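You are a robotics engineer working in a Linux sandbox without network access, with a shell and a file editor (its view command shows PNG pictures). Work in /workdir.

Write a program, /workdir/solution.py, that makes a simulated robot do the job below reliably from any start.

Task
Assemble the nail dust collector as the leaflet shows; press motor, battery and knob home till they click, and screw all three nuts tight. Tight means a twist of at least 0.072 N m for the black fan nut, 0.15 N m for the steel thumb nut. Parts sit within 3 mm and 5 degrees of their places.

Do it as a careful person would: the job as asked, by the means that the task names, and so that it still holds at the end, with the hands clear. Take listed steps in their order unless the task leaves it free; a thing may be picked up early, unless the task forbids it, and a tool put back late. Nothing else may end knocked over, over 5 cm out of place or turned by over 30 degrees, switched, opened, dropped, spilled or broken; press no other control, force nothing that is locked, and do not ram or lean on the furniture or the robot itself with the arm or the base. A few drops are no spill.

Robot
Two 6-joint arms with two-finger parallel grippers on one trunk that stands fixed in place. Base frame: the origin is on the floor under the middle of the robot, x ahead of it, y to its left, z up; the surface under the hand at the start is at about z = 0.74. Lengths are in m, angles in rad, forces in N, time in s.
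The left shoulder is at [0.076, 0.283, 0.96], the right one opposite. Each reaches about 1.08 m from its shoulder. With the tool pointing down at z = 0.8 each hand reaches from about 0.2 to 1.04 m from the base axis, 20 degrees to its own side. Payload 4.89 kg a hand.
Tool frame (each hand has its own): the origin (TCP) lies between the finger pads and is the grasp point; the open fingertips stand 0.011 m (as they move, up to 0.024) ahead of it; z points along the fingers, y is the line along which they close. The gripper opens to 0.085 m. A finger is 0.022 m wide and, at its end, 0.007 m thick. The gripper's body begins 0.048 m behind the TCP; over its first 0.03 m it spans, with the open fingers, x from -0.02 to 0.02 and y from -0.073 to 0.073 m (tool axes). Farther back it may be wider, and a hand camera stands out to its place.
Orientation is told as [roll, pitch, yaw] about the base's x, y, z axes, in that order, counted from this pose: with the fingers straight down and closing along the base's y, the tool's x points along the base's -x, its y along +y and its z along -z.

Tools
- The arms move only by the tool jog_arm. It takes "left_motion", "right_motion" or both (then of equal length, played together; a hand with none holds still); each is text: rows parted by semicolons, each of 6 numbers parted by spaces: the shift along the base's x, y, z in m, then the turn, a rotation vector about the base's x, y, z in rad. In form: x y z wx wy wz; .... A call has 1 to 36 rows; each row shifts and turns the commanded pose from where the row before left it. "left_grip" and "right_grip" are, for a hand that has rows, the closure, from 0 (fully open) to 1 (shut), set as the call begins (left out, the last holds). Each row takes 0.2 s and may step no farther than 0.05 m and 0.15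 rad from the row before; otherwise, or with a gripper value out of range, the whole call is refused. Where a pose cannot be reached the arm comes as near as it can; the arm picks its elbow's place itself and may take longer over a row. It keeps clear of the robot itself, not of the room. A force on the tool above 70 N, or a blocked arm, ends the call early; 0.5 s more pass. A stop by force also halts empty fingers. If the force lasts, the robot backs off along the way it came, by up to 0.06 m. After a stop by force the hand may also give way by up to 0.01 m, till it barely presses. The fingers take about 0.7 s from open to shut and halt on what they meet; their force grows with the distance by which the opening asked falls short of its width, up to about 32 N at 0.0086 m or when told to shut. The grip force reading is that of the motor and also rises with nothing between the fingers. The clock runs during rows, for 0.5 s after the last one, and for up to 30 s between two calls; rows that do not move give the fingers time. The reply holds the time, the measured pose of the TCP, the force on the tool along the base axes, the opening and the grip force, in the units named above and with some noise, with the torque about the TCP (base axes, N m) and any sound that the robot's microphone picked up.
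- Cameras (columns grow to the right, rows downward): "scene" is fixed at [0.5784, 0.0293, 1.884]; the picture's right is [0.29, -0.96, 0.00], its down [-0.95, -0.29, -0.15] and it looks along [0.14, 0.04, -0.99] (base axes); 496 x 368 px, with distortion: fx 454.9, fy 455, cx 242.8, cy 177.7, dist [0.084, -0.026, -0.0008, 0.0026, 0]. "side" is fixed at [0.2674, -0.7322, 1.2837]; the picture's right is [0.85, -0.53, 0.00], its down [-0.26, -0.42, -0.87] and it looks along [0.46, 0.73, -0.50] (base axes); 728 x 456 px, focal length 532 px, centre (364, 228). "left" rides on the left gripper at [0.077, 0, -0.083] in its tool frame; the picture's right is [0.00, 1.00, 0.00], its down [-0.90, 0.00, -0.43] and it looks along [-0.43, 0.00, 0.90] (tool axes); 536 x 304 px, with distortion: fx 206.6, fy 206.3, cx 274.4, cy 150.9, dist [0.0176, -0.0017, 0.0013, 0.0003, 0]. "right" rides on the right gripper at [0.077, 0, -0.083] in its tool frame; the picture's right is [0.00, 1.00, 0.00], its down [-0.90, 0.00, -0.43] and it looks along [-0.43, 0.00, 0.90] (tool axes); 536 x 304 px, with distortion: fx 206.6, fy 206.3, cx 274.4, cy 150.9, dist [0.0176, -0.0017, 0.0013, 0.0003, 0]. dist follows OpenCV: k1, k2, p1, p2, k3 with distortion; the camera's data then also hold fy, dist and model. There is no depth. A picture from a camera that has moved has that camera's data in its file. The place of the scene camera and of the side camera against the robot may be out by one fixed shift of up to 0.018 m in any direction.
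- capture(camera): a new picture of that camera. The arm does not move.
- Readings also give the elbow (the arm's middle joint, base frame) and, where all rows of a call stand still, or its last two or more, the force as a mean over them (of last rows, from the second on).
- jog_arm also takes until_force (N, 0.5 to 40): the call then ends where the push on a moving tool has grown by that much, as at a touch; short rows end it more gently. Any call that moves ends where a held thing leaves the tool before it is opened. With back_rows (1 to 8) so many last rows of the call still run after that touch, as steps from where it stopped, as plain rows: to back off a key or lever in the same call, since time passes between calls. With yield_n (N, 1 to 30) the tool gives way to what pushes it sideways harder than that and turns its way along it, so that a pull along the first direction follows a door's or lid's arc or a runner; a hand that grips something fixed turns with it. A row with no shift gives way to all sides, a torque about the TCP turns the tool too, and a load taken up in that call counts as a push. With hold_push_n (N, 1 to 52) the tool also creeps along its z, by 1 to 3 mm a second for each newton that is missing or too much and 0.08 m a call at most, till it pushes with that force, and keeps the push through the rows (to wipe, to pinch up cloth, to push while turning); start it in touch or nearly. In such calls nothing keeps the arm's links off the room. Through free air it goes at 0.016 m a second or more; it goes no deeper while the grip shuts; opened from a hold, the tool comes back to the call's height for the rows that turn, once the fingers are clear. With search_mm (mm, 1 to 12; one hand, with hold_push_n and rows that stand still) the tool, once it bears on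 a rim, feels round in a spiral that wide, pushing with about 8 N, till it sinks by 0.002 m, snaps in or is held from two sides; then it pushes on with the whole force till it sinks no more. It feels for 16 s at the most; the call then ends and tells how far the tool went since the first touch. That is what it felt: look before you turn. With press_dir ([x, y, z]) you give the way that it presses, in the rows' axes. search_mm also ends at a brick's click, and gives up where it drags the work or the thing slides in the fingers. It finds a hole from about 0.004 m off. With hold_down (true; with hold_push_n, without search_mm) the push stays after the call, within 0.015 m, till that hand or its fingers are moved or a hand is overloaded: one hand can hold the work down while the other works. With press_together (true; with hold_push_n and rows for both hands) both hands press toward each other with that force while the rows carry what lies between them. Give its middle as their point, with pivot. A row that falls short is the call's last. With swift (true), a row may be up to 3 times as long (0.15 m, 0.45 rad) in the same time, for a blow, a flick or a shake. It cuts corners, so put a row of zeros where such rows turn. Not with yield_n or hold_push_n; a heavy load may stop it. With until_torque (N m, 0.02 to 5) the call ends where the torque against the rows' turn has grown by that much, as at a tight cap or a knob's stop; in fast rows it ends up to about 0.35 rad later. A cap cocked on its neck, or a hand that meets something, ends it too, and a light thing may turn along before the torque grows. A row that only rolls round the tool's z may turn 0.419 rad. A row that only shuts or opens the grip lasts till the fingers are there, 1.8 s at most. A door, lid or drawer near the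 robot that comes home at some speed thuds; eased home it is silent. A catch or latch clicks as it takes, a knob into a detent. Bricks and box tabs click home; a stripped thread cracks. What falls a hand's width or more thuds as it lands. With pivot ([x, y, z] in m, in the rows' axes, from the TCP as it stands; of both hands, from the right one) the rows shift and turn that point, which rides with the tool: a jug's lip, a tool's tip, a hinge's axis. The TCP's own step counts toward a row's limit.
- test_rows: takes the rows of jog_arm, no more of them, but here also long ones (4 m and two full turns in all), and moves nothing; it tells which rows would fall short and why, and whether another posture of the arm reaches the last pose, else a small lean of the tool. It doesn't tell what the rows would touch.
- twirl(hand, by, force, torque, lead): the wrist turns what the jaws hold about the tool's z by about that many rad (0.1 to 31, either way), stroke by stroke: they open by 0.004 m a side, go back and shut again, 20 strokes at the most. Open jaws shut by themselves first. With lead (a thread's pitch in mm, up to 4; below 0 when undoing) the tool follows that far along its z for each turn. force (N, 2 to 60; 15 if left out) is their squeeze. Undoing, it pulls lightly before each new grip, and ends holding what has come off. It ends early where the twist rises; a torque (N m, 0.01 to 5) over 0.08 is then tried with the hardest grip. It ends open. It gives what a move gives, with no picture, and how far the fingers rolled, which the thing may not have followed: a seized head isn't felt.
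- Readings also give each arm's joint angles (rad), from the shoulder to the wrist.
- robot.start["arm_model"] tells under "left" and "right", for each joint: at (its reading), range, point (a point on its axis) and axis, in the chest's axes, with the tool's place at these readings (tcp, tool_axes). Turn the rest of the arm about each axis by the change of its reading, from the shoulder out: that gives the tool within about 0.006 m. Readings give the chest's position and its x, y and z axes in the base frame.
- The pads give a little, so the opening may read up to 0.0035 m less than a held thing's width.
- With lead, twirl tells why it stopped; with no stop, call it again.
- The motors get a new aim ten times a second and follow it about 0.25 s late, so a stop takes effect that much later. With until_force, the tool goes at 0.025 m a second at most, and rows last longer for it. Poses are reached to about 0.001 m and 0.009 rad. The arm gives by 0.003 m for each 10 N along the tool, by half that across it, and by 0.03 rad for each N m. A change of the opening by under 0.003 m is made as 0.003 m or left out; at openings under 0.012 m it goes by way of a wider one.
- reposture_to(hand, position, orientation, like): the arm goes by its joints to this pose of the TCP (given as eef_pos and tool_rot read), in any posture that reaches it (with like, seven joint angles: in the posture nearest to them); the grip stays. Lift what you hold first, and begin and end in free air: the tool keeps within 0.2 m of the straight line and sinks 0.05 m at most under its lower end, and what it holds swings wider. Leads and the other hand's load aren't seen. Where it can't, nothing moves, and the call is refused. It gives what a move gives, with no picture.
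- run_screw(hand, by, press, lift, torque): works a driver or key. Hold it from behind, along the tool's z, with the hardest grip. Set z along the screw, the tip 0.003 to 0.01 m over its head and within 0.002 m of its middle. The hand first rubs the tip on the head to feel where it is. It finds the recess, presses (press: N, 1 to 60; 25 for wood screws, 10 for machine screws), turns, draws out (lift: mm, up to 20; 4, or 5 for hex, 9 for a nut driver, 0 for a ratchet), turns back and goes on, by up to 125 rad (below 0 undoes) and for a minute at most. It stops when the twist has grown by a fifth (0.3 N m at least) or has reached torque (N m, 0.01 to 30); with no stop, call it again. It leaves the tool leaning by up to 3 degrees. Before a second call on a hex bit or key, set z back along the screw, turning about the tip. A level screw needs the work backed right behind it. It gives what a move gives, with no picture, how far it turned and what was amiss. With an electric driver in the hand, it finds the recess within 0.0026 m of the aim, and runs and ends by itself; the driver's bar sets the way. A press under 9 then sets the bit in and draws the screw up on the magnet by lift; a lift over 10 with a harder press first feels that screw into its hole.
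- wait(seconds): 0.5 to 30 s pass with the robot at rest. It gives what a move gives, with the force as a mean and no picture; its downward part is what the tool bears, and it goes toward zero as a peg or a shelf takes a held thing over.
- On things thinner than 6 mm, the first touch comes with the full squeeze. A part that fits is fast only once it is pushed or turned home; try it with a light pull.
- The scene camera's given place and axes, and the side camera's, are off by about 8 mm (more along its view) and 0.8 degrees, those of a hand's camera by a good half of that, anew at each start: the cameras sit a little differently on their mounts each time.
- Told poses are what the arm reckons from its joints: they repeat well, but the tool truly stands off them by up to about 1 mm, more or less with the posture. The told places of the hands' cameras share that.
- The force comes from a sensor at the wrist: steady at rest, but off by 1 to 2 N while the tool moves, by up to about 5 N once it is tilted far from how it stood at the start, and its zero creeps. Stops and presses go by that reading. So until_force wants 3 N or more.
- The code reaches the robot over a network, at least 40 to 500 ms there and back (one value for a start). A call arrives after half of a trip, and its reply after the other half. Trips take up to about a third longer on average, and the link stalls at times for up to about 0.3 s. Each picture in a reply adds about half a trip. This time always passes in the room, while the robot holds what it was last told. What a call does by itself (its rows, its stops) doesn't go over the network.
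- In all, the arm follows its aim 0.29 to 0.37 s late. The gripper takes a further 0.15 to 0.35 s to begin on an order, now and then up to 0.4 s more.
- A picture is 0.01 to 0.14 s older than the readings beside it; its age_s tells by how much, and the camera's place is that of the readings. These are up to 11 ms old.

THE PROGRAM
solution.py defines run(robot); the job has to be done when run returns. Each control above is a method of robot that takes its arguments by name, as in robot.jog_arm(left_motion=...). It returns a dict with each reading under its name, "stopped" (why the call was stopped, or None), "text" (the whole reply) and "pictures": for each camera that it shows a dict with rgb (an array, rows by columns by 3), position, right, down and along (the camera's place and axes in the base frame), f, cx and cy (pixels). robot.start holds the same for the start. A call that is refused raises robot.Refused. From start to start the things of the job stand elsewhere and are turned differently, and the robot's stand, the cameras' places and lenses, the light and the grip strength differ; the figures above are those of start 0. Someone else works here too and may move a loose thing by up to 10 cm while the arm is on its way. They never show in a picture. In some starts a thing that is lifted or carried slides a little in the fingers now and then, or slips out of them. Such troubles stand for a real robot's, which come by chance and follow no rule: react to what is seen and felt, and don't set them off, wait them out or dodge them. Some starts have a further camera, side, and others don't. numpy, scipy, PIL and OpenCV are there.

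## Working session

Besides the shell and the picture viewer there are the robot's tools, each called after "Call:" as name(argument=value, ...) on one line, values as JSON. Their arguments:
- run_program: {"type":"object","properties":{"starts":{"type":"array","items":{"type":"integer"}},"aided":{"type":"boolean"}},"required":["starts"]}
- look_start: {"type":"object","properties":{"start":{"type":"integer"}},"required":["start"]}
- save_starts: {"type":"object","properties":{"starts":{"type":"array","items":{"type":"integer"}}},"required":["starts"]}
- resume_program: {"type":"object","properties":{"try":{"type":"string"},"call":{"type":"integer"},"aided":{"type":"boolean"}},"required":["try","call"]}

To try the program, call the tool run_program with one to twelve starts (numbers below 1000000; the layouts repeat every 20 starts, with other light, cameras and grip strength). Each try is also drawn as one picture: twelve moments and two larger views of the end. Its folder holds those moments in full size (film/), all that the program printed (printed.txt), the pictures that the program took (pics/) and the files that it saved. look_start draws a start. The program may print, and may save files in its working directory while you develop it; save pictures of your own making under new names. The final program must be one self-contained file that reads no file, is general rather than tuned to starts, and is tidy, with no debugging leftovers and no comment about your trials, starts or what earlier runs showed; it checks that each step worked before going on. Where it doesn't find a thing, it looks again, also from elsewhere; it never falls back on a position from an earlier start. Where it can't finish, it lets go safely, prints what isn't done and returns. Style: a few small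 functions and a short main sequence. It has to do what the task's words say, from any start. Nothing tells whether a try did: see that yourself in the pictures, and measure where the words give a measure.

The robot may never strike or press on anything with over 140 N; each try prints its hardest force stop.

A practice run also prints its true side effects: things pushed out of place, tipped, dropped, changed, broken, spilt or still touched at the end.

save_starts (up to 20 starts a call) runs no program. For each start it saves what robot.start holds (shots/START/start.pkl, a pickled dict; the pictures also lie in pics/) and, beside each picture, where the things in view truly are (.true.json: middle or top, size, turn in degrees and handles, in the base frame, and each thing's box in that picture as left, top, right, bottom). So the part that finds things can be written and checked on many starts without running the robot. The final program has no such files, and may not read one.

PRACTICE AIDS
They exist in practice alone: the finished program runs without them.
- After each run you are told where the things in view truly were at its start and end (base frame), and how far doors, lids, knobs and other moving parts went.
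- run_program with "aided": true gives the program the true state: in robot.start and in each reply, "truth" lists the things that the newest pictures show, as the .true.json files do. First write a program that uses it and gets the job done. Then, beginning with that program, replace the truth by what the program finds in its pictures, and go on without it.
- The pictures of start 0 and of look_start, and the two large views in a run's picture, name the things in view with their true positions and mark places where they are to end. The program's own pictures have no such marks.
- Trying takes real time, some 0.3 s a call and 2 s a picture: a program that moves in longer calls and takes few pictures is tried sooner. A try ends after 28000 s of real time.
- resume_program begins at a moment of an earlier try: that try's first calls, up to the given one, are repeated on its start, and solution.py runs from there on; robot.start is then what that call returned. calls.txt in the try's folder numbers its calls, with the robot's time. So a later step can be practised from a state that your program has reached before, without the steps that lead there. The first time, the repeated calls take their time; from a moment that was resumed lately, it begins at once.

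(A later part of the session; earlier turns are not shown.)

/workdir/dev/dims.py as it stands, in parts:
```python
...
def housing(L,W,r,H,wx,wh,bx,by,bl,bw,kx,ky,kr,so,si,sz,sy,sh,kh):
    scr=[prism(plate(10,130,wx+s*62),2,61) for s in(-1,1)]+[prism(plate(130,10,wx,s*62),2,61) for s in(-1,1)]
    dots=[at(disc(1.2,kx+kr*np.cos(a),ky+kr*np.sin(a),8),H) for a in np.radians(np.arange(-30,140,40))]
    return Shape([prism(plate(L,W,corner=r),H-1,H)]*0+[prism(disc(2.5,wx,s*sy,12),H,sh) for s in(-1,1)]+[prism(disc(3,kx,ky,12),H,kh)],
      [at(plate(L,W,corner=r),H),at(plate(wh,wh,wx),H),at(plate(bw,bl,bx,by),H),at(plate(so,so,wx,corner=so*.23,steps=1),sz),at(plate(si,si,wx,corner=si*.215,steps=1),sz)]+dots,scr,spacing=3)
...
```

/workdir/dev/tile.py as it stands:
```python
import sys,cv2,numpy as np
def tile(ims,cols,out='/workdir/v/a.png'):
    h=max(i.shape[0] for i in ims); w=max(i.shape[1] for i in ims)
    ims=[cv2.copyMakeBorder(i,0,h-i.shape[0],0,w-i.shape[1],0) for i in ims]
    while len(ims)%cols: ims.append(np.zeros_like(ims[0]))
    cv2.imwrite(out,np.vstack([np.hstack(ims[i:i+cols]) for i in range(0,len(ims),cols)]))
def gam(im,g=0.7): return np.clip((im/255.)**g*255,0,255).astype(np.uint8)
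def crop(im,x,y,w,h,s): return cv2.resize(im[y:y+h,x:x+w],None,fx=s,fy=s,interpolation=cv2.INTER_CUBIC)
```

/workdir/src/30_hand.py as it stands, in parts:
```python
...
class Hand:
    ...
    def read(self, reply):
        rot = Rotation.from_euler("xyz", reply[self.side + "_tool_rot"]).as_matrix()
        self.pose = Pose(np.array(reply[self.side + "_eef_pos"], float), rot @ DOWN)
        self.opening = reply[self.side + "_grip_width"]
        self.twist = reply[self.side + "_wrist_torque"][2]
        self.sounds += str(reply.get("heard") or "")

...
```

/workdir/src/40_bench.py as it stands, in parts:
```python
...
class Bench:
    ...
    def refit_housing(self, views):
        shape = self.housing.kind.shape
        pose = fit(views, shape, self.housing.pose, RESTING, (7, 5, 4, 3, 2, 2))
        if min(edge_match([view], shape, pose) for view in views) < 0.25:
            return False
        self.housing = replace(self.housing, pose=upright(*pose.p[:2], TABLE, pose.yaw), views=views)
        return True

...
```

```bash
cd /workdir && cat src/50_job.py dev/debug.py
```

```text
# ---------------------------------------------------------------- taking and setting down

LEAST_PITCH, MOST_PITCH = -0.4, 0.8


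def grasps(step, pose):
    """Ways to take the part: the tool's pose, the width between the fingers, and a price."""
    kind = step.kind
    for angle in np.arange(0, 2 * math.pi, min(kind.period, math.pi / 2) or math.pi / 12):
        across = turn(Z * (step.across + angle)) @ X
        y, up = pose.R @ across, pose.R[:, 2]
        if pose.tilt < (0.55 if kind.period else 0.1):
            if kind.period and abs(wrap(angle, kind.period)) > 0.01:
                continue
            for higher in (0, 3, 6.5):
                reach = (step.tips + higher) * MM + tip_reach(step.width * MM)
                yield Pose(pose(Z * reach), np.c_[np.cross(up, y), y, -up]), step.width * MM, 3 * higher
        elif abs(y[2]) < 0.25:
            yaw, width = math.atan2(-y[0], y[1]), np.ptp(kind.shape.corners @ across)
            lean = math.atan2(up @ turn(Z * yaw) @ X, up[2])
            R = facing(yaw, np.clip(lean - np.clip(lean, -0.75, 0.75), LEAST_PITCH, MOST_PITCH))
            for depth in (6, 4, 2, 0):
                tcp = pose(kind.shape.middle) + R[:, 2] * (depth * MM - tip_reach(width))
                yield Pose(tcp, R), width, 2 * (6 - depth) + 40 * abs(y[2])


def best_grasp(hand, step, thing, obstacles):
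    """The grasp with the most room round the hand: the tool's pose, the width and the opening."""
    offers = []
    for tool, width, price in grasps(step, thing.pose):
        for gap in (16 * MM, 8 * MM) if abs(heading(tool.R)) < SWING + 0.2 else ():
            opening = round(min(width + gap, OPEN), 3)
            points = np.vstack([tool(hand_points(opening)) - tool.R[:, 2] * back for back in (0, 0.02, 0.045)])
            lowest = tool(hand_points(round(width, 3)))[:, 2].min()
            room = np.array([lowest - TABLE] + [other.distance(points).min() for other in obstacles]) / MM
            cost = price + (0.15 * (10 - room[1:]).clip(0) ** 2).sum() + 100 * (1.2 - room).clip(0).sum()
            cost += abs(heading(tool.R)) + 4 * (gap < 10 * MM) + 100 * (hand.stretch(tool) > REACH)
            offers.append((cost, tool, width, opening))
    if not offers:
        raise Trouble(f"there is no way to take the {step.name}")
    return min(offers, key=lambda offer: offer[0])[1:]


def take(bench, hand, step, thing):
    """Grips the part, after a last look from just above it, and lifts it a little."""
    shape = thing.kind.shape
    obstacles = [other for other in bench.fixtures + bench.loose
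                 if other is not thing and other.distance(thing.middle[None])[0] > -2 * MM]
    tool, width, opening = best_grasp(hand, step, thing, obstacles)
    bench.travel(hand, tool.moved(-tool.R[:, 2] * 0.045), opening)
    view = hand.look()
    pose = fit([*thing.views, view], shape, thing.pose, FREELY if thing.pose.tilt else RESTING, (3, 2, 2))
    if edge_match([view], shape, pose) < 0.2:
        raise Trouble(f"the {step.name} is not where it was")
    tool = tool.moved(pose(shape.middle) - thing.middle)
    hand.go(tool.moved(-tool.R[:, 2] * 0.035))
    if hand.feel(tool, force=6, step=4 * MM):
        raise Trouble(f"the fingers met something on their way to the {step.name}")
    hand.go(tool)
    hand.set_opening(0)
    if abs(hand.opening - width) > 4 * MM:
        hand.set_opening(opening)
        raise Trouble(f"the fingers missed the {step.name}")
    held = tool.inverse() @ thing.pose.moved(pose(shape.middle) - thing.middle + tool.p - hand.pose.p)
    hand.load = Thing(thing.kind, held.moved(-Y * held(shape.middle)[1]))
    bench.loose = [other for other in bench.loose if other is not thing]
    hand.go(hand.aim.moved(Z * 0.02), step=5 * MM)


def set_down(bench, hand):
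    """Stands the load on a free spot, as upright as the wrist can make it."""
    load = hand.load
    up = DOWN @ load.pose.R[:, 2]
    R = facing(0, np.clip(-math.atan2(up[0], up[2]), LEAST_PITCH, MOST_PITCH))
    spot = bench.free_spot(load.kind.shape.radius)
    tool = Pose(np.r_[(spot - R @ load.middle)[:2], TABLE - (hand.body() @ R[2]).min()], R)
    bench.travel(hand, tool.moved(Z * 0.025))
    hand.feel(tool.moved(-Z * 3 * MM), force=4)
    hand.go(hand.aim.moved(Z * 0.5 * MM))
    hand.let_go(16 * MM)
    hand.go(hand.aim.moved(-R[:, 2] * 0.04), step=0.01)
    bench.loose.append(Thing(load.kind, upright(*spot, (tool @ load.pose).yaw)))


def tool_over(seat, step):
    return Pose(seat(Z * ((step.tips + step.meets + 10) * MM + tip_reach(step.width * MM))), DOWN)


def fetch(bench, step):
    """Gets the part upright into a hand that reaches its seat; returns that hand."""
    for _ in range(7):
        things = [thing for thing in bench.loose if thing.kind is step.kind]
        if not things:
            bench.look_everywhere()
            continue
        thing, goal = max(things, key=lambda thing: thing.score or 1), tool_over(bench.seat(step), step)
        hand = bench.use(min(bench.hands, key=lambda hand: hand.stretch(Pose(thing.middle, DOWN))
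                             + 0.2 * (hand.stretch(goal) > REACH)))
        if not any(view.eye is hand for view in bench.housing.views):
            bench.see_housing(hand)
        thing = bench.inspect(hand, thing)
        if thing:
            take(bench, hand, step, thing)
            nearer = min(other.stretch(goal) for other in bench.hands)
            if (DOWN @ hand.load.pose.R)[2, 2] > 0.999 and hand.stretch(goal) <= max(REACH, nearer):
                return hand
            set_down(bench, hand)
    raise Trouble(f"the {step.name} was not found or could not be stood upright")


def draw_near(bench):
    """Where a seat is beyond both arms, slides the housing a little toward the robot by its rim."""
    beyond = max(min(hand.stretch(tool_over(bench.seat(step), step)) for hand in bench.hands) for step in STEPS) - REACH
    if beyond < -5 * MM:
        return
    rim = min((bench.housing.pose(np.array([-10, y, 80]) * MM) for y in (-69.5, 69.5)), key=lambda point: point[0])
    tool = Pose(rim, facing(wrap(bench.housing.pose.yaw, math.pi)))
    room = min(bench.housing.distance(thing.corners + X * 0.045).min() for thing in bench.loose) + 0.04
    shift = -X * np.clip(min(beyond + 0.015, room), 0, 0.04)
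    hand = bench.hand
    bench.travel(hand, tool.moved(Z * 0.025), 45 * MM)
    if not hand.feel(tool):
        hand.set_opening(0)
        hand.go(hand.aim.moved(shift), step=3 * MM)
        hand.let_go(16 * MM)
        bench.housing.pose = bench.housing.pose.moved(shift)
    bench.see_housing(hand)


# ---------------------------------------------------------------- fitting

def check_load(hand, view):
    """Allows for a load that has slid down the fingers; one that has turned or shifted won't do."""
    shape, was = hand.load.kind.shape, view.tool @ hand.load.pose
    along_fingers = [0.15 * MM, 0.15 * MM, 5 * MM, 0.003, 0.003, 0.003]
    slid = max((fit([view], shape, was.moved(-Z * drop * MM), along_fingers, (4, 3, 2, 2)) for drop in (0, 4, 8, 12)),
               key=lambda pose: edge_match([view], shape, pose) - 5 * abs(pose.p[2] - was.p[2]))
    match, free = (edge_match([view], shape, pose) for pose in (slid, fit([view], shape, slid, FREELY)))
    if match < max(0.2, 0.65 * free):
        raise Trouble(f"the {hand.load.kind.name} has shifted in the fingers")
    if was.p[2] - slid.p[2] > 1.5 * MM:
        hand.load.pose = hand.load.pose.moved(Z * (was.p[2] - slid.p[2]))


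def seated_tool(bench, hand, step):
    """The tool's pose when the load is in its seat."""
    seat, held = bench.seat(step), hand.load.pose
    yaw, period = SWING if step.twist else 0.0, step.kind.period
    if period:
        yaw += wrap(seat.yaw - Pose(None, DOWN @ held.R).yaw - yaw, period)
    return Pose(seat.p - facing(yaw) @ held.p, facing(yaw))


def height(hand, tool):
    return (hand.pose.p[2] - tool.p[2]) / MM


def bring_in(bench, hand, step):
    """Lowers the load into its guide, feeling round for it if need be; returns the seated tool pose."""
    for attempt in range(3):
        bench.travel(hand, seated_tool(bench, hand, step).moved(Z * (step.meets + 18) * MM))
        view = hand.look()
        check_load(hand, view)
        view.blank(view.tool(hand.load.corners))
        if step.kind.shape.radius < 0.06 and not bench.refit_housing([view] + bench.housing.views * (not attempt)):
            bench.housing.views = ()
            raise Trouble("the housing is not where it was")
        tool = seated_tool(bench, hand, step)
        hand.go(tool.moved(Z * (step.meets + 5) * MM), step=5 * MM)
        hand.go(tool.moved(Z * (step.meets + 5) * MM))
        hand.sounds = ""
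        hand.feel(tool.moved(-Z * 3 * MM))
        if height(hand, tool) > step.rests + 1.5 or step.meets - step.rests < 3 and step.click:
            hand.push(12 if step.click else 5, search_mm=4)
        if height(hand, tool) < step.rests + 2.2:
            return tool
        hand.go(hand.aim.moved(Z * (step.meets + 18 - height(hand, tool)) * MM), step=4 * MM)
    raise Trouble(f"the {step.name} does not find its way in")


def press_home(hand, step, tool):
    """Presses until it clicks: in the grip first, then with the fingertips on its top."""
    hand.push(30)
    load = hand.let_go()
    if "snap" in hand.sounds:
        return
    top = step.kind.shape.solids[0][:, 2].max()
    on_top = Pose(np.r_[hand.pose.p[:2], tool(load.pose.p)[2] + top + tip_reach(0.014)], tool.R)
    hand.go(on_top.moved(Z * (step.meets + 8) * MM), step=5 * MM)
    hand.set_opening(0.014)
    hand.feel(on_top)
    hand.push(42)
    if "snap" not in hand.sounds and height(hand, on_top) > 3.5:
        stuck = height(hand, on_top) - 2
        hand.go(hand.aim.moved(Z * 5 * MM))
        hand.set_opening((step.width + 8) * MM)
        hand.feel(tool.moved(Z * stuck * MM))
        hand.set_opening(0)
        hand.load = load
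        raise Trouble(f"the {step.name} did not click")


def tighten(hand, step, zero):
    """Turns the nut on in small steps until the twist is well over its due; tells whether it got there."""
    felt = [0, 0, 0]
    while len(felt) < 24 and sorted(felt)[-3] < 1.5 * step.twist and (len(felt) < 12 or max(felt) > 0.06):
        hand.roll(0.7 * step.twist)
        felt.append(hand.twist - zero)
    return sorted(felt)[-3] > 1.1 * step.twist


def screw(hand, step, tool):
    """Runs the nut down stroke by stroke and tightens it."""
    hand.push(4)
    axis = hand.pose(hand.load.pose.p)
    grip = Pose(np.r_[axis[:2], tool(hand.load.pose.p)[2] + (step.tips + 2) * MM + tip_reach(step.width * MM)], tool.R)
    for _ in range(16):
        seated = hand.roll(heading(hand.aim.R) + SWING, until_torque=0.08)
        hand.let_go()
        zero = hand.twist
        hand.roll(heading(hand.aim.R) - SWING)
        hand.go(grip)
        hand.set_opening(0)
        if abs(hand.opening - step.width * MM) > 3 * MM:
            hand.set_opening((step.width + 8) * MM)
            raise Trouble(f"the {step.name} is off its thread")
        if seated and tighten(hand, step, zero):
            hand.let_go()
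            return
        hand.go(hand.aim.moved(-Z * 0.6 * MM))
    hand.load = Thing(step.kind, grip.inverse() @ upright(*axis))
    raise Trouble(f"the {step.name} does not get tight")


def in_place(bench, hand, step):
    """Looks at the result. A part that lies in its place only loosely is taken again if it is off."""
    views = bench.see_housing(hand)
    if step.click or step.twist:
        return
    seat, shape = bench.seat(step), step.kind.shape
    starts = [seat.turned(Z * yaw) for yaw in (np.arange(0, step.kind.period, 0.15) if step.kind.period < 1 else [0])]
    pose = max((fit(views, shape, start, FREELY) for start in starts), key=lambda pose: edge_match(views, shape, pose))
    off = seat.inverse() @ pose
    if edge_match(views, shape, pose) < 0.25:
        raise Trouble(f"the {step.name} is not in its place")
    if np.linalg.norm(off.p[:2]) > 2.4 * MM or off.p[2] > 4 * MM or off.tilt > 0.07:
        take(bench, hand, step, Thing(step.kind, pose, views=views))
        raise Trouble(f"the {step.name} sat askew")


def back_off(bench):
    """Gets the hand out of what it was doing, and stands its load on the table."""
    hand = bench.hand
    hand.jog([STILL] * 3)
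    if hand.load:
        set_down(bench, hand)
    else:
        hand.go(hand.aim.moved(-hand.aim.R[:, 2] * 0.02), step=5 * MM)
    bench.housing.views = ()


def install(bench, step):
    problem = None
    for _ in range(6):
        try:
            if problem:
                back_off(bench)
            hand = fetch(bench, step)
            tool = bring_in(bench, hand, step)
            if step.click:
                press_home(hand, step, tool)
            elif step.twist:
                screw(hand, step, tool)
            else:
                hand.let_go()
            in_place(bench, hand, step)
            return bench.record(step)
        except (Trouble, bench.hand.robot.Refused) as trouble:
            problem = trouble
    raise Trouble(problem)


def finish(bench):
    """Lets go of anything still held and takes the hands away."""
    try:
        if bench.hand and bench.hand.load:
            set_down(bench, bench.hand)
    finally:
        for hand in bench.hands:
            bench.park(hand)


def run(robot):
    bench = Bench(robot)
    try:
        bench.get_to_know()
        draw_near(bench)
        for step in STEPS:
            install(bench, step)
    except (Trouble, robot.Refused) as trouble:
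        print(f"Stopped: {trouble}. Not fitted:", ", ".join(step.name for step in STEPS[len(bench.done):]))
    finish(bench)


# ================= development logging only
import pickle, time, traceback
np.set_printoptions(suppress=True,precision=1,linewidth=170)
NOW=[0.]; NV=[0]; TRUTH={}; NCALL=[0]; LOGF=open('log.txt','w')
def log(*a): print('%d@%.0f'%(NCALL[0],NOW[0]),*a,file=LOGF,flush=True)
def fmt(p): return '%s y%.1f t%.1f'%(p.p*1e3,np.degrees(p.yaw),np.degrees(p.tilt))
def th(t): return 'None' if t is None else '%s %s s%.2f'%(t.kind.name,fmt(t.pose),t.score)
class Spy:
    def __init__(s,r): s.r=r
    def __getattr__(s,k): return getattr(s.r,k)
    def capture(s,**kw):
        NCALL[0]+=1; r=s.r.capture(**kw); s.last=r; return r
    def jog_arm(s,**kw):
        NCALL[0]+=1
        try: r=s.r.jog_arm(**kw)
        except Exception as e: log('REFUSED',e,str(kw)[:300]); raise
        NOW[0]=r['time_s']; side='left' if 'left_motion' in kw else 'right'; o={k:v for k,v in kw.items() if 'motion' not in k and 'grip' not in k}
        if o or r['stopped'] or r.get('heard'):
            extra=[l for l in r['text'].split('\n') if 'went since' in l]
            log('   ',side[0],o,np.array(r[side+'_eef_pos'])*1e3,'yaw %.2f'%r[side+'_tool_rot'][2],'F',np.array(r[side+'_wrist_force']),'Tz %.2f'%r[side+'_wrist_torque'][2],'w %.1f ff %.0f'%(r[side+'_grip_width']*1e3,r[side+'_finger_force']),'HEARD '+str(r['heard']) if r.get('heard') else '',(r['stopped'] or '')[:110].replace('the force on the tool changed by as much as was asked; the commanded pose now lies','touch'),*extra)
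        return r
_look=Hand.look
def look(self):
    v=_look(self); v.n=NV[0]; NV[0]+=1
    pickle.dump(dict(rgb=v.rgb,told=(v.told.p,v.told.R),f=v.f,centre=v.centre,dist=v.dist,opening=self.opening,side=self.side,mount=(self.mount.p,self.mount.R),time=NOW[0],call=NCALL[0],truth=self.robot.last.get('truth'),load=self.load and (self.load.kind.name,self.load.pose.p,self.load.pose.R)),open('view%03d.pkl'%v.n,'wb'))
    return v
Hand.look=look
_tinit=Trouble.__init__
def tinit(s,*a): _tinit(s,*a); log('TROUBLE',*a); print('%d@%.0f TROUBLE'%(NCALL[0],NOW[0]),str(a[0])[:90])
Trouble.__init__=tinit
def spy(owner,name,before=None,after=None):
    f=owner[name] if isinstance(owner,dict) else getattr(owner,name)
    def g(*a,**k):
        if before: log(name,before(*a,**k))
        t0=time.process_time(); r=f(*a,**k)
        if after: log(name,'->',after(r,*a,**k),'v%d cpu%.0f'%(NV[0]-1,time.process_time()-t0))
        return r
    owner.__setitem__(name,g) if isinstance(owner,dict) else setattr(owner,name,g)
G=globals()
spy(Bench,'find_housing',after=lambda r,b,h:th(b.housing))
spy(Bench,'calibrate',after=lambda r,b,h:'%s %s m%.2f mount %s %s'%(r,fmt(b.housing.pose),edge_match(b.housing.views,HOUSING,b.housing.pose),h.mount.p*1e3,turn_of(h.mount.R)*1e3))
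spy(Bench,'refit_housing',after=lambda r,b,vs:'%s %s %s'%(r,fmt(b.housing.pose),['%.2f'%edge_match([v],b.housing.kind.shape,b.housing.pose) for v in vs]))
spy(Bench,'take_stock',after=lambda r,b,vs:'\n      '.join(th(t) for t in [b.leaflet,*b.boards,*b.loose]))
spy(Bench,'inspect',after=lambda r,b,h,t:h.side+' '+th(r))
spy(Bench,'free_spot',after=lambda r,*a:r*1e3)
spy(G,'install',before=lambda b,s:'=========== '+s.name)
spy(G,'best_grasp',after=lambda r,h,s,t,o:'%s head %.2f tilt %.2f w%.0f o%.0f room %s'%(r[0].p*1e3,heading(r[0].R),np.arccos(min(1,-r[0].R[2,2])),r[1]*1e3,r[2]*1e3,{x.kind.name:round(x.distance(r[0](hand_points(r[2]))).min()*1e3,1) for x in o if x.distance(r[0](hand_points(r[2]))).min()<.015}))
spy(G,'take',after=lambda r,b,h,s,t:'w %.1f held %s'%(h.opening*1e3,fmt(Pose(np.zeros(3),DOWN)@h.load.pose)))
def _cl(h,v):
    S=h.load.kind.shape; was=v.tool@h.load.pose; fr=fit([v],S,was,FREELY); sl=fit([v],S,was,[0.15*MM,0.15*MM,5*MM,.003,.003,.003],(4,3,2,2))
    return 'v%d was %.2f slid %.2f dz %.1f free %.2f d %s t%.1f'%(v.n,edge_match([v],S,was),edge_match([v],S,sl),(sl.p[2]-was.p[2])*1e3,edge_match([v],S,fr),(fr.p-was.p)*1e3,np.degrees(fr.tilt))
spy(G,'check_load',before=_cl)
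spy(G,'bring_in',after=lambda r,b,h,s:'goal %s off %s'%(r.p*1e3,(h.pose.p-r.p)*1e3))
spy(G,'set_down',before=lambda b,h:h.side)
spy(G,'draw_near',after=lambda r,b:fmt(b.housing.pose))
_roll=Hand.roll; FELT=[]
def roll(s,a,**k):
    r=_roll(s,a,**k)
    if 0<a<.2 and not k: FELT.append(round(s.twist*100))
    return r
Hand.roll=roll
def _ti(r,h,s,z):
    o='%s zero %.3f %s'%(r,z,FELT); print(s.name,sorted(FELT)[-3:],end='; '); FELT.clear(); return o
spy(G,'tighten',after=_ti)
def _ip(r,b,h,s):
    seat,S,vs=b.seat(s),s.kind.shape,b.housing.views
    p=max((fit(vs,S,seat.turned(Z*y),FREELY) for y in (np.arange(0,.78,.15) if s.name=='impeller' else [0])),key=lambda p:edge_match(vs,S,p)); return '%s m%.2f'%(fmt(seat.inverse()@p),edge_match(vs,S,p))
spy(G,'in_place',after=_ip)
_run=run
def run(robot):
    try: _run(Spy(robot)); print('END %.0f s, %d calls, %d views'%(NOW[0],NCALL[0],NV[0]))
    except Exception: log(traceback.format_exc()); print(traceback.format_exc()[-600:])
```

```bash
cd /workdir && python3 - <<'E'
import re
p='src/50_job.py'; s=open(p).read()
s=s.replace("not bench.refit_housing([view] + bench.housing.views * (not attempt))","not bench.refit_housing([view, *bench.housing.views * (not attempt)])")
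open(p,'w').write(s)
E
./mk dev/debug.py && python3 -c "
import pyflakes" 2>&1 | tail -1; cat dev/lib.py; cat py
```

```text
ModuleNotFoundError: No module named 'pyflakes'
import glob,pickle,sys
for _f in sorted(glob.glob('/workdir/src/[0-2]*.py')): exec(compile(open(_f).read(),_f,'exec'))
from tile import *
class E:
    def __init__(s,x=np.zeros(6)): s.mount=Pose(x[:3].copy(),turn(x[3:6]))
def draw(v,shape,pose,s=4,half=None,col=(0,0,255)):
    idx=shape.visible(pose.inverse()(v.pose.p)); px=v.project(pose(shape.points[idx]))
    allp=v.project(pose(shape.corners)); c=(allp.min(0)+allp.max(0))/2
    if half is None: half=int((allp.max(0)-allp.min(0)).max()/2+8)
    x0,y0=(c-half).astype(int); 
    Mx=np.float32([[s,0,-x0*s],[0,s,-y0*s]]); im=cv2.warpAffine(gam(v.rgb[:,:,::-1]),Mx,(int(2*half*s),)*2,flags=cv2.INTER_CUBIC)
    for p in px: cv2.circle(im,tuple((((p-[x0,y0])*s)*16).astype(int).tolist()),12,col,-1,cv2.LINE_AA,4)
    return im
def drawn(v,shape,pose,size=330):
    allp=v.project(pose(shape.corners)); half=min(200,int((allp.max(0)-allp.min(0)).max()/2+8))
    return cv2.resize(draw(v,shape,pose,size/2/half,half),(size,size))
for _f in sorted(glob.glob('/workdir/src/[3-9]*.py')): exec(compile(open(_f).read(),_f,'exec'))
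np.set_printoptions(suppress=True,precision=1,linewidth=170)
def fmt(p): return '%s y%.1f t%.1f'%(p.p*1e3,np.degrees(p.yaw),np.degrees(p.tilt))
def LV(run,n,eye=None):
    d=pickle.load(open(f'/workdir/runs/{run}/view{n:03d}.pkl','rb')); p,R=d['told']
    if eye is None: eye=E(); eye.mount=Pose(*d['mount'])
    v=View(dict(rgb=d['rgb'],position=p,right=R[:,0],down=R[:,1],along=R[:,2],f=d['f'][0],fy=d['f'][1],cx=d['centre'][0],cy=d['centre'][1],dist=d['dist']),eye); v.opening=d['opening']
    v.tool=v.told@CAMERA.inverse(); v.side=d['side']; v.n=n
    for solid in finger_solids(v.opening): cv2.fillConvexPoly(v.free,cv2.convexHull(v.project(v.tool(solid)).astype(np.int32)),0)
    v.free[-len(v.free)//9:]=0
    v.free=cv2.erode(v.free,np.ones((5,5),np.uint8),borderValue=0)
    return v
def ortho(v,pose,z,w,h,s):
    Xg,Yg=np.meshgrid((np.arange(w)-w/2)*s,(h/2-np.arange(h))*s)
    return v.sample(v.rgb[:,:,::-1].copy(),v.project(pose(np.stack([Xg,Yg,0*Xg+z],-1).reshape(-1,3))).reshape(h,w,2))
import os
NAMES={'fan motor':'motor','fan impeller':'impeller','black fan nut':'fan_nut','pleated filter':'filter','copper grille':'grille','steel thumb nut':'thumb_nut','battery pack':'battery','wrist pad':'pad','speed knob':'knob','dust collector housing':'housing','dust collector leaflet':'leaflet','left dust collector parts board':'board','right dust collector parts board':'board'}
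SURVEYS=sorted([os.path.basename(p) for p in glob.glob('/workdir/runs/01[03]_*')],key=lambda s:int(s.split('start')[1]))
def load(run):
    eyes={'left':E(),'right':E()}; vs=[]; T={}
    for f in sorted(glob.glob(f'/workdir/runs/{run}/view*.pkl')):
        d=pickle.load(open(f,'rb')); v=LV(run,int(f[-7:-4]),eyes[d['side']]); v.tag=d.get('tag'); vs.append(v)
        for t in d.get('truth') or []:
            if t['name'] in NAMES:
                l=T.setdefault(NAMES[t['name']],[])
                if not any(np.linalg.norm(np.array(u['centre'])-t['centre'])<.005 for u in l): l.append(t)
    return vs,T,eyes
def tpose(t): return upright(*t['centre'][:2],t['foot_top_z'][0],np.radians(t['yaw']))
def calib(vs,T,eyes):
    for side,e in eyes.items():
        fit([v for v in vs if v.side==side and v.tag=='cal'],HOUSING,tpose(T['housing'][0]),[.01,.01,.0005,.002,.002,.1],reaches=(14,12,10,8,6,4,3,2,2,2),eye=e)
def loaded(run):
    vs,T,eyes=load(run)
    for k,(p,R) in pickle.load(open(f'/workdir/runs/{run}/mounts.pkl','rb')).items(): eyes[k].mount=Pose(p,R)
    return vs,T,eyes
def lpose(t): return upright(*t['centre'][:2],.74,np.radians(t['yaw']))@upright(0,-.0965,0)
#!/bin/bash
PYTHONPATH=$PYTHONPATH:/workdir/dev:/workdir exec python3 "$@"
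```

Call:
run_program(starts=[40,42,44,46], aided=true)

```text
start 40: the program ran to its end; ended at 693 s after 381 calls; force stops 0; side effects: none; picture: runs/014_start40/film.png
truly, at the start (base frame, m): dust collector housing middle [0.727, 0.034, 0.79], turned -105.0 degrees; fan impeller middle [0.785, 0.264, 0.761], turned -90.0 degrees; pleated filter middle [0.863, 0.455, 0.759], turned -129.0 degrees; copper grille middle [0.763, -0.2, 0.764], turned -90.0 degrees; wrist pad middle [0.79, -0.347, 0.762], turned 149.0 degrees; fan motor middle [0.644, 0.354, 0.77], turned 28.0 degrees; black fan nut middle [0.713, 0.406, 0.755], turned 28.0 degrees; steel thumb nut middle [0.647, -0.262, 0.754], turned 31.0 degrees; steel thumb nut middle [0.606, -0.31, 0.754], turned -17.0 degrees; battery pack middle [0.578, -0.382, 0.767], turned -11.0 degrees; speed knob middle [0.649, 0.229, 0.756], turned 165.0 degrees; left dust collector parts board middle [0.723, 0.332, 0.744], turned -90.0 degrees; right dust collector parts board middle [0.723, -0.252, 0.744], turned -90.0 degrees; dust collector leaflet middle [0.967, 0.13, 0.873], turned -89.0 degrees
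truly, at the end (base frame, m): dust collector housing middle [0.727, 0.034, 0.79], turned -105.0 degrees; fan impeller middle [0.738, 0.075, 0.769], turned -106.0 degrees; pleated filter middle [0.863, 0.455, 0.759], turned -129.0 degrees; copper grille middle [0.763, -0.2, 0.764], turned -90.0 degrees; wrist pad middle [0.79, -0.347, 0.762], turned 149.0 degrees; fan motor middle [0.738, 0.075, 0.77], turned -15.0 degrees; black fan nut middle [0.738, 0.075, 0.789], turned 137.0 degrees; steel thumb nut middle [0.647, -0.262, 0.754], turned 31.0 degrees; steel thumb nut middle [0.606, -0.31, 0.754], turned -17.0 degrees; battery pack middle [0.578, -0.382, 0.767], turned -11.0 degrees; speed knob middle [0.649, 0.229, 0.756], turned 165.0 degrees; left dust collector parts board middle [0.723, 0.332, 0.744], turned -90.0 degrees; right dust collector parts board middle [0.723, -0.252, 0.744], turned -90.0 degrees
fan_nut [9, 10, 10]; 203@384 TROUBLE stopped in row 13 (left hand): the arm was blocked (forearm on something outside); the com
238@444 TROUBLE stopped in row 13 (left hand): the arm was blocked (forearm on something outside); the com
273@507 TROUBLE stopped in row 13 (left hand): the arm was blocked (forearm on something outside); the com
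308@568 TROUBLE stopped in row 13 (left hand): the arm was blocked (forearm on something outside); the com
343@628 TROUBLE stopped in row 13 (left hand): the arm was blocked (forearm on something outside); the com
378@688 TROUBLE stopped in row 13 (left hand): the arm was blocked; the commanded pose is now the measured
378@688 TROUBLE stopped in row 13 (left hand): the arm was blocked; the commanded pose is now the measured
Stopped: stopped in row 13 (left hand): the arm was blocked; the commanded pose is now the measured one. Not fitted: filter, grille, thumb_nut, thumb_nut, battery, pad, knob
END 693 s, 381 calls, 124 views

start 42: the program ran to its end; ended at 497 s after 262 calls; force stops 0; side effects: none; picture: runs/014_start42/film.png
truly, at the start (base frame, m): dust collector housing middle [0.606, -0.029, 0.79], turned -92.0 degrees; fan impeller middle [0.685, 0.214, 0.761], turned -90.0 degrees; pleated filter middle [0.668, 0.385, 0.76], turned 77.0 degrees; copper grille middle [0.663, -0.25, 0.764], turned -90.0 degrees; wrist pad middle [0.643, -0.423, 0.762], turned -157.0 degrees; fan motor middle [0.554, 0.373, 0.77], turned 135.0 degrees; black fan nut middle [0.606, 0.239, 0.755], turned 131.0 degrees; steel thumb nut middle [0.448, -0.237, 0.747], turned 0.0 degrees; steel thumb nut middle [0.456, -0.313, 0.747], turned 47.0 degrees; battery pack middle [0.393, -0.269, 0.762], turned 176.0 degrees; speed knob middle [0.546, 0.186, 0.756], turned -170.0 degrees; left dust collector parts board middle [0.623, 0.282, 0.744], turned -90.0 degrees; right dust collector parts board middle [0.623, -0.302, 0.744], turned -90.0 degrees; square brown gel bottle middle [0.744, -0.384, 1.5], turned -90.0 degrees; right polish display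 parts board middle [0.848, -0.282, 1.464], turned -90.0 degrees; dust collector leaflet middle [0.863, -0.01, 0.873], turned -90.0 degrees
truly, at the end (base frame, m): dust collector housing middle [0.606, -0.029, 0.79], turned -92.0 degrees; fan impeller middle [0.608, 0.012, 0.769], turned -94.0 degrees; pleated filter middle [0.668, 0.385, 0.76], turned 77.0 degrees; copper grille middle [0.663, -0.25, 0.764], turned -90.0 degrees; wrist pad middle [0.643, -0.423, 0.762], turned -157.0 degrees; fan motor middle [0.608, 0.013, 0.77], turned 87.0 degrees; black fan nut middle [0.608, 0.013, 0.789], turned -111.0 degrees; steel thumb nut middle [0.448, -0.237, 0.747], turned 0.0 degrees; steel thumb nut middle [0.456, -0.313, 0.747], turned 47.0 degrees; battery pack middle [0.393, -0.269, 0.762], turned 176.0 degrees; speed knob middle [0.546, 0.186, 0.756], turned -170.0 degrees; right dust collector parts board middle [0.623, -0.302, 0.744], turned -90.0 degrees; left dust collector parts board middle [0.623, 0.282, 0.744], turned -90.0 degrees
fan_nut [11, 11, 12]; 203@399 TROUBLE stopped in row 15 (left hand): the arm was blocked (forearm on something outside); the com
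238@462 TROUBLE stopped in row 15 (left hand): the arm was blocked (forearm on something outside); the com
243@470 TROUBLE stopped in row 5 (left hand): the arm was blocked; the commanded pose is now the measured 
248@478 TROUBLE stopped in row 5 (left hand): the arm was blocked; the commanded pose is now the measured 
253@486 TROUBLE stopped in row 5 (left hand): the arm was blocked; the commanded pose is now the measured 
260@495 TROUBLE stopped in row 2 (left hand): the arm was blocked; the commanded pose is now the measured 
260@495 TROUBLE stopped in row 2 (left hand): the arm was blocked; the commanded pose is now the measured 
Stopped: stopped in row 2 (left hand): the arm was blocked; the commanded pose is now the measured one. Not fitted: filter, grille, thumb_nut, thumb_nut, battery, pad, knob
END 497 s, 262 calls, 69 views

start 44: the program ran to its end; ended at 600 s after 354 calls; force stops 0; side effects: none; picture: runs/014_start44/film.png
truly, at the start (base frame, m): dust collector housing middle [0.599, -0.004, 0.79], turned -89.0 degrees; fan impeller middle [0.685, 0.214, 0.761], turned -90.0 degrees; pleated filter middle [0.762, 0.371, 0.759], turned -139.0 degrees; copper grille middle [0.663, -0.25, 0.764], turned -90.0 degrees; wrist pad middle [0.642, -0.419, 0.762], turned 162.0 degrees; fan motor middle [0.54, 0.375, 0.77], turned 83.0 degrees; black fan nut middle [0.589, 0.222, 0.755], turned -21.0 degrees; steel thumb nut middle [0.532, -0.329, 0.754], turned -50.0 degrees; steel thumb nut middle [0.439, -0.29, 0.747], turned 0.0 degrees; battery pack middle [0.538, -0.22, 0.77], turned 10.0 degrees; speed knob middle [0.614, 0.341, 0.756], turned 13.0 degrees; left dust collector parts board middle [0.623, 0.282, 0.744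], turned -90.0 degrees; right dust collector parts board middle [0.623, -0.302, 0.744], turned -90.0 degrees; square teal gel bottle middle [0.744, -0.322, 1.5], turned -90.0 degrees; square brown gel bottle middle [0.744, -0.384, 1.5], turned -90.0 degrees; right polish display parts board middle [0.848, -0.282, 1.464], turned -90.0 degrees
truly, at the end (base frame, m): dust collector housing middle [0.598, -0.005, 0.79], turned -88.0 degrees; fan impeller middle [0.596, 0.037, 0.769], turned -89.0 degrees; pleated filter middle [0.762, 0.371, 0.759], turned -139.0 degrees; copper grille middle [0.663, -0.25, 0.764], turned -90.0 degrees; wrist pad middle [0.642, -0.419, 0.762], turned 162.0 degrees; fan motor middle [0.597, 0.037, 0.77], turned 91.0 degrees; black fan nut middle [0.597, 0.037, 0.789], turned 99.0 degrees; steel thumb nut middle [0.532, -0.329, 0.754], turned -50.0 degrees; steel thumb nut middle [0.439, -0.29, 0.747], turned 0.0 degrees; battery pack middle [0.538, -0.22, 0.77], turned 10.0 degrees; speed knob middle [0.614, 0.341, 0.756], turned 13.0 degrees; right dust collector parts board middle [0.623, -0.302, 0.744], turned -90.0 degrees; left dust collector parts board middle [0.623, 0.282, 0.744], turned -90.0 degrees
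fan_nut [10, 12, 14]; 207@366 TROUBLE stopped in row 15 (left hand): the arm was blocked (forearm on something outside); the com
242@421 TROUBLE stopped in row 15 (left hand): the arm was blocked (forearm on something outside); the com
277@476 TROUBLE stopped in row 15 (left hand): the arm was blocked (forearm on something outside); the com
312@534 TROUBLE stopped in row 15 (left hand): the arm was blocked (forearm on something outside); the com
347@590 TROUBLE stopped in row 15 (left hand): the arm was blocked (forearm on something outside); the com
352@597 TROUBLE stopped in row 5 (left hand): the arm was blocked; the commanded pose is now the measured 
352@597 TROUBLE stopped in row 5 (left hand): the arm was blocked; the commanded pose is now the measured 
Stopped: stopped in row 5 (left hand): the arm was blocked; the commanded pose is now the measured one. Not fitted: filter, grille, thumb_nut, thumb_nut, battery, pad, knob
END 600 s, 354 calls, 110 views

start 46: the program ran to its end; ended at 601 s after 285 calls; force stops 0; side effects: none; picture: runs/014_start46/film.png
truly, at the start (base frame, m): dust collector housing middle [0.648, -0.026, 0.79], turned -92.0 degrees; fan impeller middle [0.723, 0.21, 0.761], turned -89.0 degrees; pleated filter middle [0.732, 0.381, 0.76], turned -131.0 degrees; copper grille middle [0.713, -0.25, 0.764], turned -90.0 degrees; wrist pad middle [0.76, -0.438, 0.762], turned 146.0 degrees; fan motor middle [0.604, 0.284, 0.77], turned -12.0 degrees; black fan nut middle [0.626, 0.149, 0.755], turned -12.0 degrees; steel thumb nut middle [0.417, -0.239, 0.747], turned 93.0 degrees; steel thumb nut middle [0.465, -0.228, 0.747], turned 65.0 degrees; battery pack middle [0.571, -0.456, 0.766], turned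 83.0 degrees; speed knob middle [0.573, 0.401, 0.756], turned -77.0 degrees; left dust collector parts board middle [0.66, 0.277, 0.744], turned -89.0 degrees; right dust collector parts board middle [0.673, -0.302, 0.744], turned -90.0 degrees
truly, at the end (base frame, m): dust collector housing middle [0.647, -0.025, 0.79], turned -91.0 degrees; fan impeller middle [0.647, 0.017, 0.769], turned -92.0 degrees; pleated filter middle [0.732, 0.381, 0.76], turned -131.0 degrees; copper grille middle [0.713, -0.25, 0.764], turned -90.0 degrees; wrist pad middle [0.76, -0.438, 0.762], turned 146.0 degrees; fan motor middle [0.647, 0.017, 0.77], turned -1.0 degrees; black fan nut middle [0.647, 0.017, 0.789], turned 58.0 degrees; steel thumb nut middle [0.417, -0.239, 0.747], turned 93.0 degrees; steel thumb nut middle [0.465, -0.228, 0.747], turned 65.0 degrees; battery pack middle [0.571, -0.456, 0.766], turned 83.0 degrees; speed knob middle [0.573, 0.401, 0.756], turned -77.0 degrees; right dust collector parts board middle [0.673, -0.302, 0.744], turned -90.0 degrees; left dust collector parts board middle [0.66, 0.277, 0.744], turned -89.0 degrees
99@204 TROUBLE the impeller is not where it was
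fan_nut [12, 13, 17]; 228@488 TROUBLE stopped in row 14 (left hand): the arm was blocked (forearm on something outside); the com
263@560 TROUBLE stopped in row 15 (left hand): the arm was blocked (forearm on something outside); the com
268@570 TROUBLE stopped in row 6 (left hand): the arm was blocked; the commanded pose is now the measured 
273@579 TROUBLE stopped in row 6 (left hand): the arm was blocked (forearm on something outside); the comm
278@588 TROUBLE stopped in row 6 (left hand): the arm was blocked; the commanded pose is now the measured 
283@598 TROUBLE stopped in row 6 (left hand): the arm was blocked; the commanded pose is now the measured 
283@598 TROUBLE stopped in row 6 (left hand): the arm was blocked; the commanded pose is now the measured 
Stopped: stopped in row 6 (left hand): the arm was blocked; the commanded pose is now the measured one. Not fitted: filter, grille, thumb_nut, thumb_nut, battery, pad, knob
END 601 s, 285 calls, 77 views
```

```bash
cd /workdir && cut -c1-230 runs/014_start40/log.txt | head -120
```

```text
8@12 find_housing -> housing [731.  35. 740.] y-104.8 t0.0 s0.86 v2 cpu4
21@34 calibrate -> True [727.5  33.7 740. ] y-104.6 t0.0 m0.68 mount [-2.4 -3.4 -1.2] [-0.6  1.9 -2.7] v8 cpu0
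47@74 calibrate -> True [728.  34. 740.] y-104.7 t0.0 m0.74 mount [ 2.4  1.2 -3.1] [-0.8 -3.  -7.4] v20 cpu0
60@91 take_stock -> leaflet [871.5 129.2 743. ] y-88.5 t1.5 s0.51
      board [ 722.9 -251.7  739.8] y0.1 t0.0 s0.65
      board [723.3 332.4 739.6] y0.1 t0.0 s0.69
      grille [ 763.1 -200.1  747.7] y90.0 t0.0 s0.73
      filter [862.7 455.5 747.4] y50.5 t4.7 s0.66
      impeller [785.5 264.3 747.9] y0.7 t0.0 s0.79
      pad [ 790.3 -346.6  748. ] y149.2 t0.0 s0.49
      battery [ 587.  -383.8  746.9] y169.1 t25.2 s0.76
      motor [644.3 354.3 748.1] y-153.8 t0.0 s0.74
      knob [649.4 229.5 748. ] y51.6 t0.0 s0.74
      thumb_nut [ 605.8 -310.   748. ] y-130.7 t0.0 s0.77
      thumb_nut [ 646.7 -262.2  748. ] y-44.4 t0.0 s0.74
      fan_nut [713.6 406.6 748. ] y-131.3 t0.0 s0.83 v26 cpu12
60@91 draw_near -> [728.  34. 740.] y-104.7 t0.0 v26 cpu0
60@91 install =========== motor
66@113 inspect -> left motor [644.9 354.5 748. ] y-150.1 t0.0 s0.66 v29 cpu0
66@113 best_grasp -> [644.9 354.5 778.7] head 0.52 tilt 0.00 w38 o54 room {'board': np.float64(11.0)} v29 cpu0
71@121     l {'until_force': 6} [644.7 355.5 779.1] yaw 0.52 F [0.4 0.2 0.1] Tz 0.00 w 54.3 ff 0  
74@126 take -> w 38.0 held [ -0.5   0.  -30.8] y-180.0 t0.0 v30 cpu0
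78@134 check_load v31 was 0.37 slid 0.53 dz -0.8 free 0.62 d [-1.1  0.4  1.8] t2.0
78@134 refit_housing -> True [728.   34.1 740. ] y-104.7 t0.0 ['0.46', '0.74', '0.65', '0.76', '0.79'] v31 cpu0
81@140     l {'until_force': 5} [739.8  74.2 779.9] yaw -0.25 F [ 0.4 -0.5  0.3] Tz -0.04 w 38.0 ff 31  stopped in row 10 (left hand): the force on the tool changed by as much as was asked; the commanded pose now l
81@140 bring_in -> goal [739.2  74.6 777.8] off [ 0.6 -0.4  2.1] v31 cpu0
82@142     l {'hold_push_n': 30} [740.3  73.9 775.2] yaw -0.25 F [-5.1  2.3 29.3] Tz 0.23 w 38.0 ff 31 HEARD snap 
88@154 refit_housing -> True [727.9  33.8 740. ] y-104.6 t0.0 ['0.69', '0.77'] v33 cpu0
88@154 in_place -> [-0.3  0.5  1.9] y0.2 t2.6 m0.71 v33 cpu0
88@154 install =========== impeller
94@165 inspect -> left impeller [785.7 264.7 748.1] y0.6 t0.0 s0.73 v36 cpu0
94@165 best_grasp -> [785.6 264.7 785.8] head 0.01 tilt 0.00 w26 o42 room {} v36 cpu0
99@173     l {'until_force': 6} [785.8 264.7 785.5] yaw 0.02 F [ 0.3 -0.3  0. ] Tz -0.01 w 41.6 ff 0  
102@178 take -> w 25.5 held [ -0.2   0.  -37.5] y0.0 t0.0 v37 cpu0
106@184 check_load v38 was 0.44 slid 0.46 dz 0.3 free 0.49 d [ 0.3 -0.2 -0.2] t1.5
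106@184 refit_housing -> True [727.9  33.8 740. ] y-104.7 t0.0 ['0.54', '0.70', '0.78'] v38 cpu0
109@193     l {'until_force': 5} [738.9  74.5 794. ] yaw -0.25 F [ 0.4 -0.4  0. ] Tz 0.00 w 25.5 ff 31  stopped in row 24 (left hand): the force on the tool changed by as much as was asked; the commanded pose now l
109@193 bring_in -> goal [738.8  74.4 794. ] off [0.1 0.1 0. ] v38 cpu0
115@203 refit_housing -> True [727.9  34.  740. ] y-104.6 t0.0 ['0.71', '0.74'] v40 cpu0
115@203 in_place -> [0.  0.2 1.3] y-0.1 t1.0 m0.60 v40 cpu0
115@203 install =========== fan_nut
121@215 inspect -> left fan_nut [713.8 406.9 748. ] y-128.3 t0.0 s0.79 v43 cpu0
121@215 best_grasp -> [713.8 406.9 774.9] head 0.12 tilt 0.00 w20 o36 room {'board': np.float64(4.4)} v43 cpu0
126@224     l {'until_force': 6} [713.8 406.7 774.9] yaw 0.12 F [-0.2 -0.6 -0.4] Tz -0.01 w 35.9 ff 0  
129@228 take -> w 19.5 held [ -0.1   0.  -26.9] y-135.0 t0.0 v44 cpu0
133@237 check_load v45 was 0.36 slid 0.44 dz 0.5 free 0.50 d [ 0.1 -0.3  0.4] t5.7
133@237 refit_housing -> True [728.  34. 740.] y-104.6 t0.0 ['0.63', '0.75', '0.81'] v45 cpu0
136@243     l {'until_force': 5} [738.1  74.9 813.9] yaw 2.35 F [ 0.7 -1.   0.6] Tz -0.04 w 19.5 ff 31  stopped in row 11 (left hand): the force on the tool changed by as much as was asked; the commanded pose now l
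136@243 bring_in -> goal [738.5  74.7 809.4] off [-0.4  0.2  4.5] v45 cpu0
137@246     l {'hold_push_n': 4} [738.3  74.8 813.9] yaw 2.35 F [-0.1 -0.4  4.8] Tz -0.01 w 19.5 ff 30  
138@249     l {'until_torque': 0.08} [738.2  74.6 813.2] yaw -2.36 F [0.5 0.4 2.8] Tz 0.01 w 19.5 ff 31  
144@262     l {'until_torque': 0.08} [738.2  74.7 809.5] yaw -2.35 F [ 0.2 -0.6 -0.1] Tz 0.00 w 19.5 ff 31  
150@276     l {'until_torque': 0.08} [738.3  74.8 810.8] yaw -2.35 F [ 0.7 -0.6 -0.3] Tz -0.02 w 19.5 ff 30  
156@289     l {'until_torque': 0.08} [738.3  74.8 810.2] yaw -2.35 F [ 0.6 -0.4  0.2] Tz 0.02 w 19.5 ff 31  
162@302     l {'until_torque': 0.08} [738.3  74.8 810.6] yaw -2.35 F [ 0.6 -1.1  0.2] Tz -0.01 w 19.5 ff 31  
168@317     l {'until_torque': 0.08} [738.2  74.6 810.1] yaw -2.35 F [ 0.3 -0.2  0.3] Tz -0.02 w 19.5 ff 31  
174@330     l {'until_torque': 0.08} [738.4  75.3 811.2] yaw -2.35 F [ 1.  -2.7 -0.3] Tz 0.02 w 19.5 ff 31 HEARD pop 
175@332     l {} [738.4  75.1 811. ] yaw -2.35 F [ 0.8 -0.7 -0.1] Tz 0.02 w 27.6 ff 0 HEARD snap 
180@343     l {'until_torque': 0.08} [738.2  74.9 810.2] yaw -2.35 F [-0.1 -0.3  0. ] Tz 0.04 w 20.0 ff 31  
186@354     l {'until_torque': 0.08} [738.3  75.1 811.1] yaw 2.08 F [ 1.5 -0.1 -0.4] Tz -0.11 w 20.0 ff 31  stopped in row 3 (left hand): the torque grew by the amount asked; the commanded pose is now the measured one
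194@365 tighten -> True zero -0.030 [7, 10, 9, 10] v45 cpu0
200@375 refit_housing -> True [727.5  34.3 740. ] y-104.5 t0.0 ['0.72', '0.83'] v47 cpu0
200@375 in_place -> [-0.7  0.4  0. ] y-2.0 t2.6 m0.63 v47 cpu0
200@375 install =========== filter
203@384     l {} [830.  455.4 871.9] yaw -0.54 F [ 0.  -0.4  0.4] Tz 0.02 w 85.3 ff 0  stopped in row 13 (left hand): the arm was blocked (forearm on something outside); the commanded pose is now t
203@384 TROUBLE stopped in row 13 (left hand): the arm was blocked (forearm on something outside); the commanded pose is now the measured one
230@420 take_stock -> leaflet [871.5 129.2 743. ] y-88.5 t1.5 s0.51
      board [ 722.9 -251.7  739.8] y0.1 t0.0 s0.65
      board [723.3 332.4 739.6] y0.1 t0.0 s0.69
      grille [ 763.6 -200.2  747.6] y90.1 t0.0 s0.71
      filter [862.7 455.5 747.3] y50.6 t5.3 s0.68
      pad [ 790.3 -346.6  748. ] y149.4 t0.0 s0.51
      battery [ 587.1 -382.5  747.1] y169.1 t25.1 s0.76
      knob [649.8 229.4 748. ] y1.6 t0.0 s0.73
      thumb_nut [ 605.9 -309.8  748. ] y-132.4 t0.0 s0.76
      thumb_nut [ 647.5 -262.2  748. ] y1.3 t0.0 s0.68 v60 cpu7
235@437 refit_housing -> True [727.6  34.3 740. ] y-104.5 t0.0 ['0.69', '0.80'] v62 cpu0
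238@444     l {} [830.6 468.5 874.3] yaw -0.50 F [ 0.3 -0.2 -0.2] Tz -0.01 w 85.3 ff 0  stopped in row 13 (left hand): the arm was blocked (forearm on something outside); the commanded pose is now t
238@444 TROUBLE stopped in row 13 (left hand): the arm was blocked (forearm on something outside); the commanded pose is now the measured one
265@479 take_stock -> leaflet [871.5 129.2 743. ] y-88.5 t1.5 s0.51
      board [ 722.9 -251.7  739.8] y0.1 t0.0 s0.65
      board [723.3 332.4 739.6] y0.1 t0.0 s0.69
      grille [ 763.3 -200.1  747.7] y90.1 t0.0 s0.74
      filter [862.3 455.5 747.8] y50.7 t5.6 s0.64
      pad [ 790.2 -346.4  748. ] y149.1 t0.0 s0.48
      battery [ 586.8 -383.5  746.5] y169.4 t25.0 s0.72
      knob [649.6 229.  748. ] y0.5 t0.0 s0.64
      thumb_nut [ 647.4 -262.   748. ] y-0.5 t0.0 s0.74
      thumb_nut [ 606.3 -310.2  748. ] y-70.4 t0.0 s0.69 v75 cpu9
270@498 refit_housing -> True [727.4  34.1 740. ] y-104.4 t0.0 ['0.69', '0.77'] v77 cpu0
273@507     l {} [830.1 458.4 872.2] yaw -0.49 F [0.4 0.4 0.2] Tz -0.01 w 85.3 ff 0  stopped in row 13 (left hand): the arm was blocked (forearm on something outside); the commanded pose is now t
273@507 TROUBLE stopped in row 13 (left hand): the arm was blocked (forearm on something outside); the commanded pose is now the measured one
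300@542 take_stock -> leaflet [871.5 129.2 743. ] y-88.5 t1.5 s0.51
      board [ 722.9 -251.7  739.8] y0.1 t0.0 s0.65
      board [723.3 332.4 739.6] y0.1 t0.0 s0.69
      grille [ 763.1 -200.1  747.7] y90.0 t0.0 s0.70
      filter [862.7 455.5 747.5] y50.5 t4.7 s0.67
      pad [ 790.1 -346.7  748. ] y-30.7 t0.0 s0.50
      battery [ 586.9 -383.8  746.6] y169.0 t25.2 s0.77
      knob [649.5 229.5 748. ] y0.2 t0.0 s0.69
      thumb_nut [ 605.8 -309.7  748. ] y-0.3 t0.0 s0.78
      thumb_nut [ 646.9 -262.1  748. ] y-96.4 t0.0 s0.71 v90 cpu8
305@560 refit_housing -> True [727.6  34.1 740. ] y-104.4 t0.0 ['0.73', '0.81'] v92 cpu0
308@568     l {} [829.2 456.6 873. ] yaw -0.52 F [ 0.  -0.1  0.1] Tz -0.02 w 85.3 ff 0  stopped in row 13 (left hand): the arm was blocked (forearm on something outside); the commanded pose is now t
308@568 TROUBLE stopped in row 13 (left hand): the arm was blocked (forearm on something outside); the commanded pose is now the measured one
335@603 take_stock -> leaflet [871.5 129.2 743. ] y-88.5 t1.5 s0.51
      board [ 722.9 -251.7  739.8] y0.1 t0.0 s0.65
      board [723.3 332.4 739.6] y0.1 t0.0 s0.69
      grille [ 763.1 -200.2  747.7] y90.0 t0.0 s0.72
      filter [862.4 455.2 747.6] y50.6 t5.3 s0.67
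      pad [ 790.1 -346.7  748. ] y149.3 t0.0 s0.51
      battery [ 587.2 -382.7  747. ] y169.2 t25.2 s0.74
      knob [649.5 229.2 748. ] y52.9 t0.0 s0.71
      thumb_nut [ 605.8 -309.9  748. ] y0.7 t0.0 s0.69
      thumb_nut [ 647.7 -261.9  748. ] y-0.5 t0.0 s0.70 v105 cpu7
340@620 refit_housing -> True [727.4  34.2 740. ] y-104.5 t0.0 ['0.77', '0.81'] v107 cpu0
343@628     l {} [829.1 457.8 871.4] yaw -0.50 F [-0.2 -0.3  0.1] Tz 0.02 w 85.3 ff 0  stopped in row 13 (left hand): the arm was blocked (forearm on something outside); the commanded pose is now t
343@628 TROUBLE stopped in row 13 (left hand): the arm was blocked (forearm on something outside); the commanded pose is now the measured one
370@663 take_stock -> leaflet [871.5 129.2 743. ] y-88.5 t1.5 s0.51
      board [ 722.9 -251.7  739.8] y0.1 t0.0 s0.65
```

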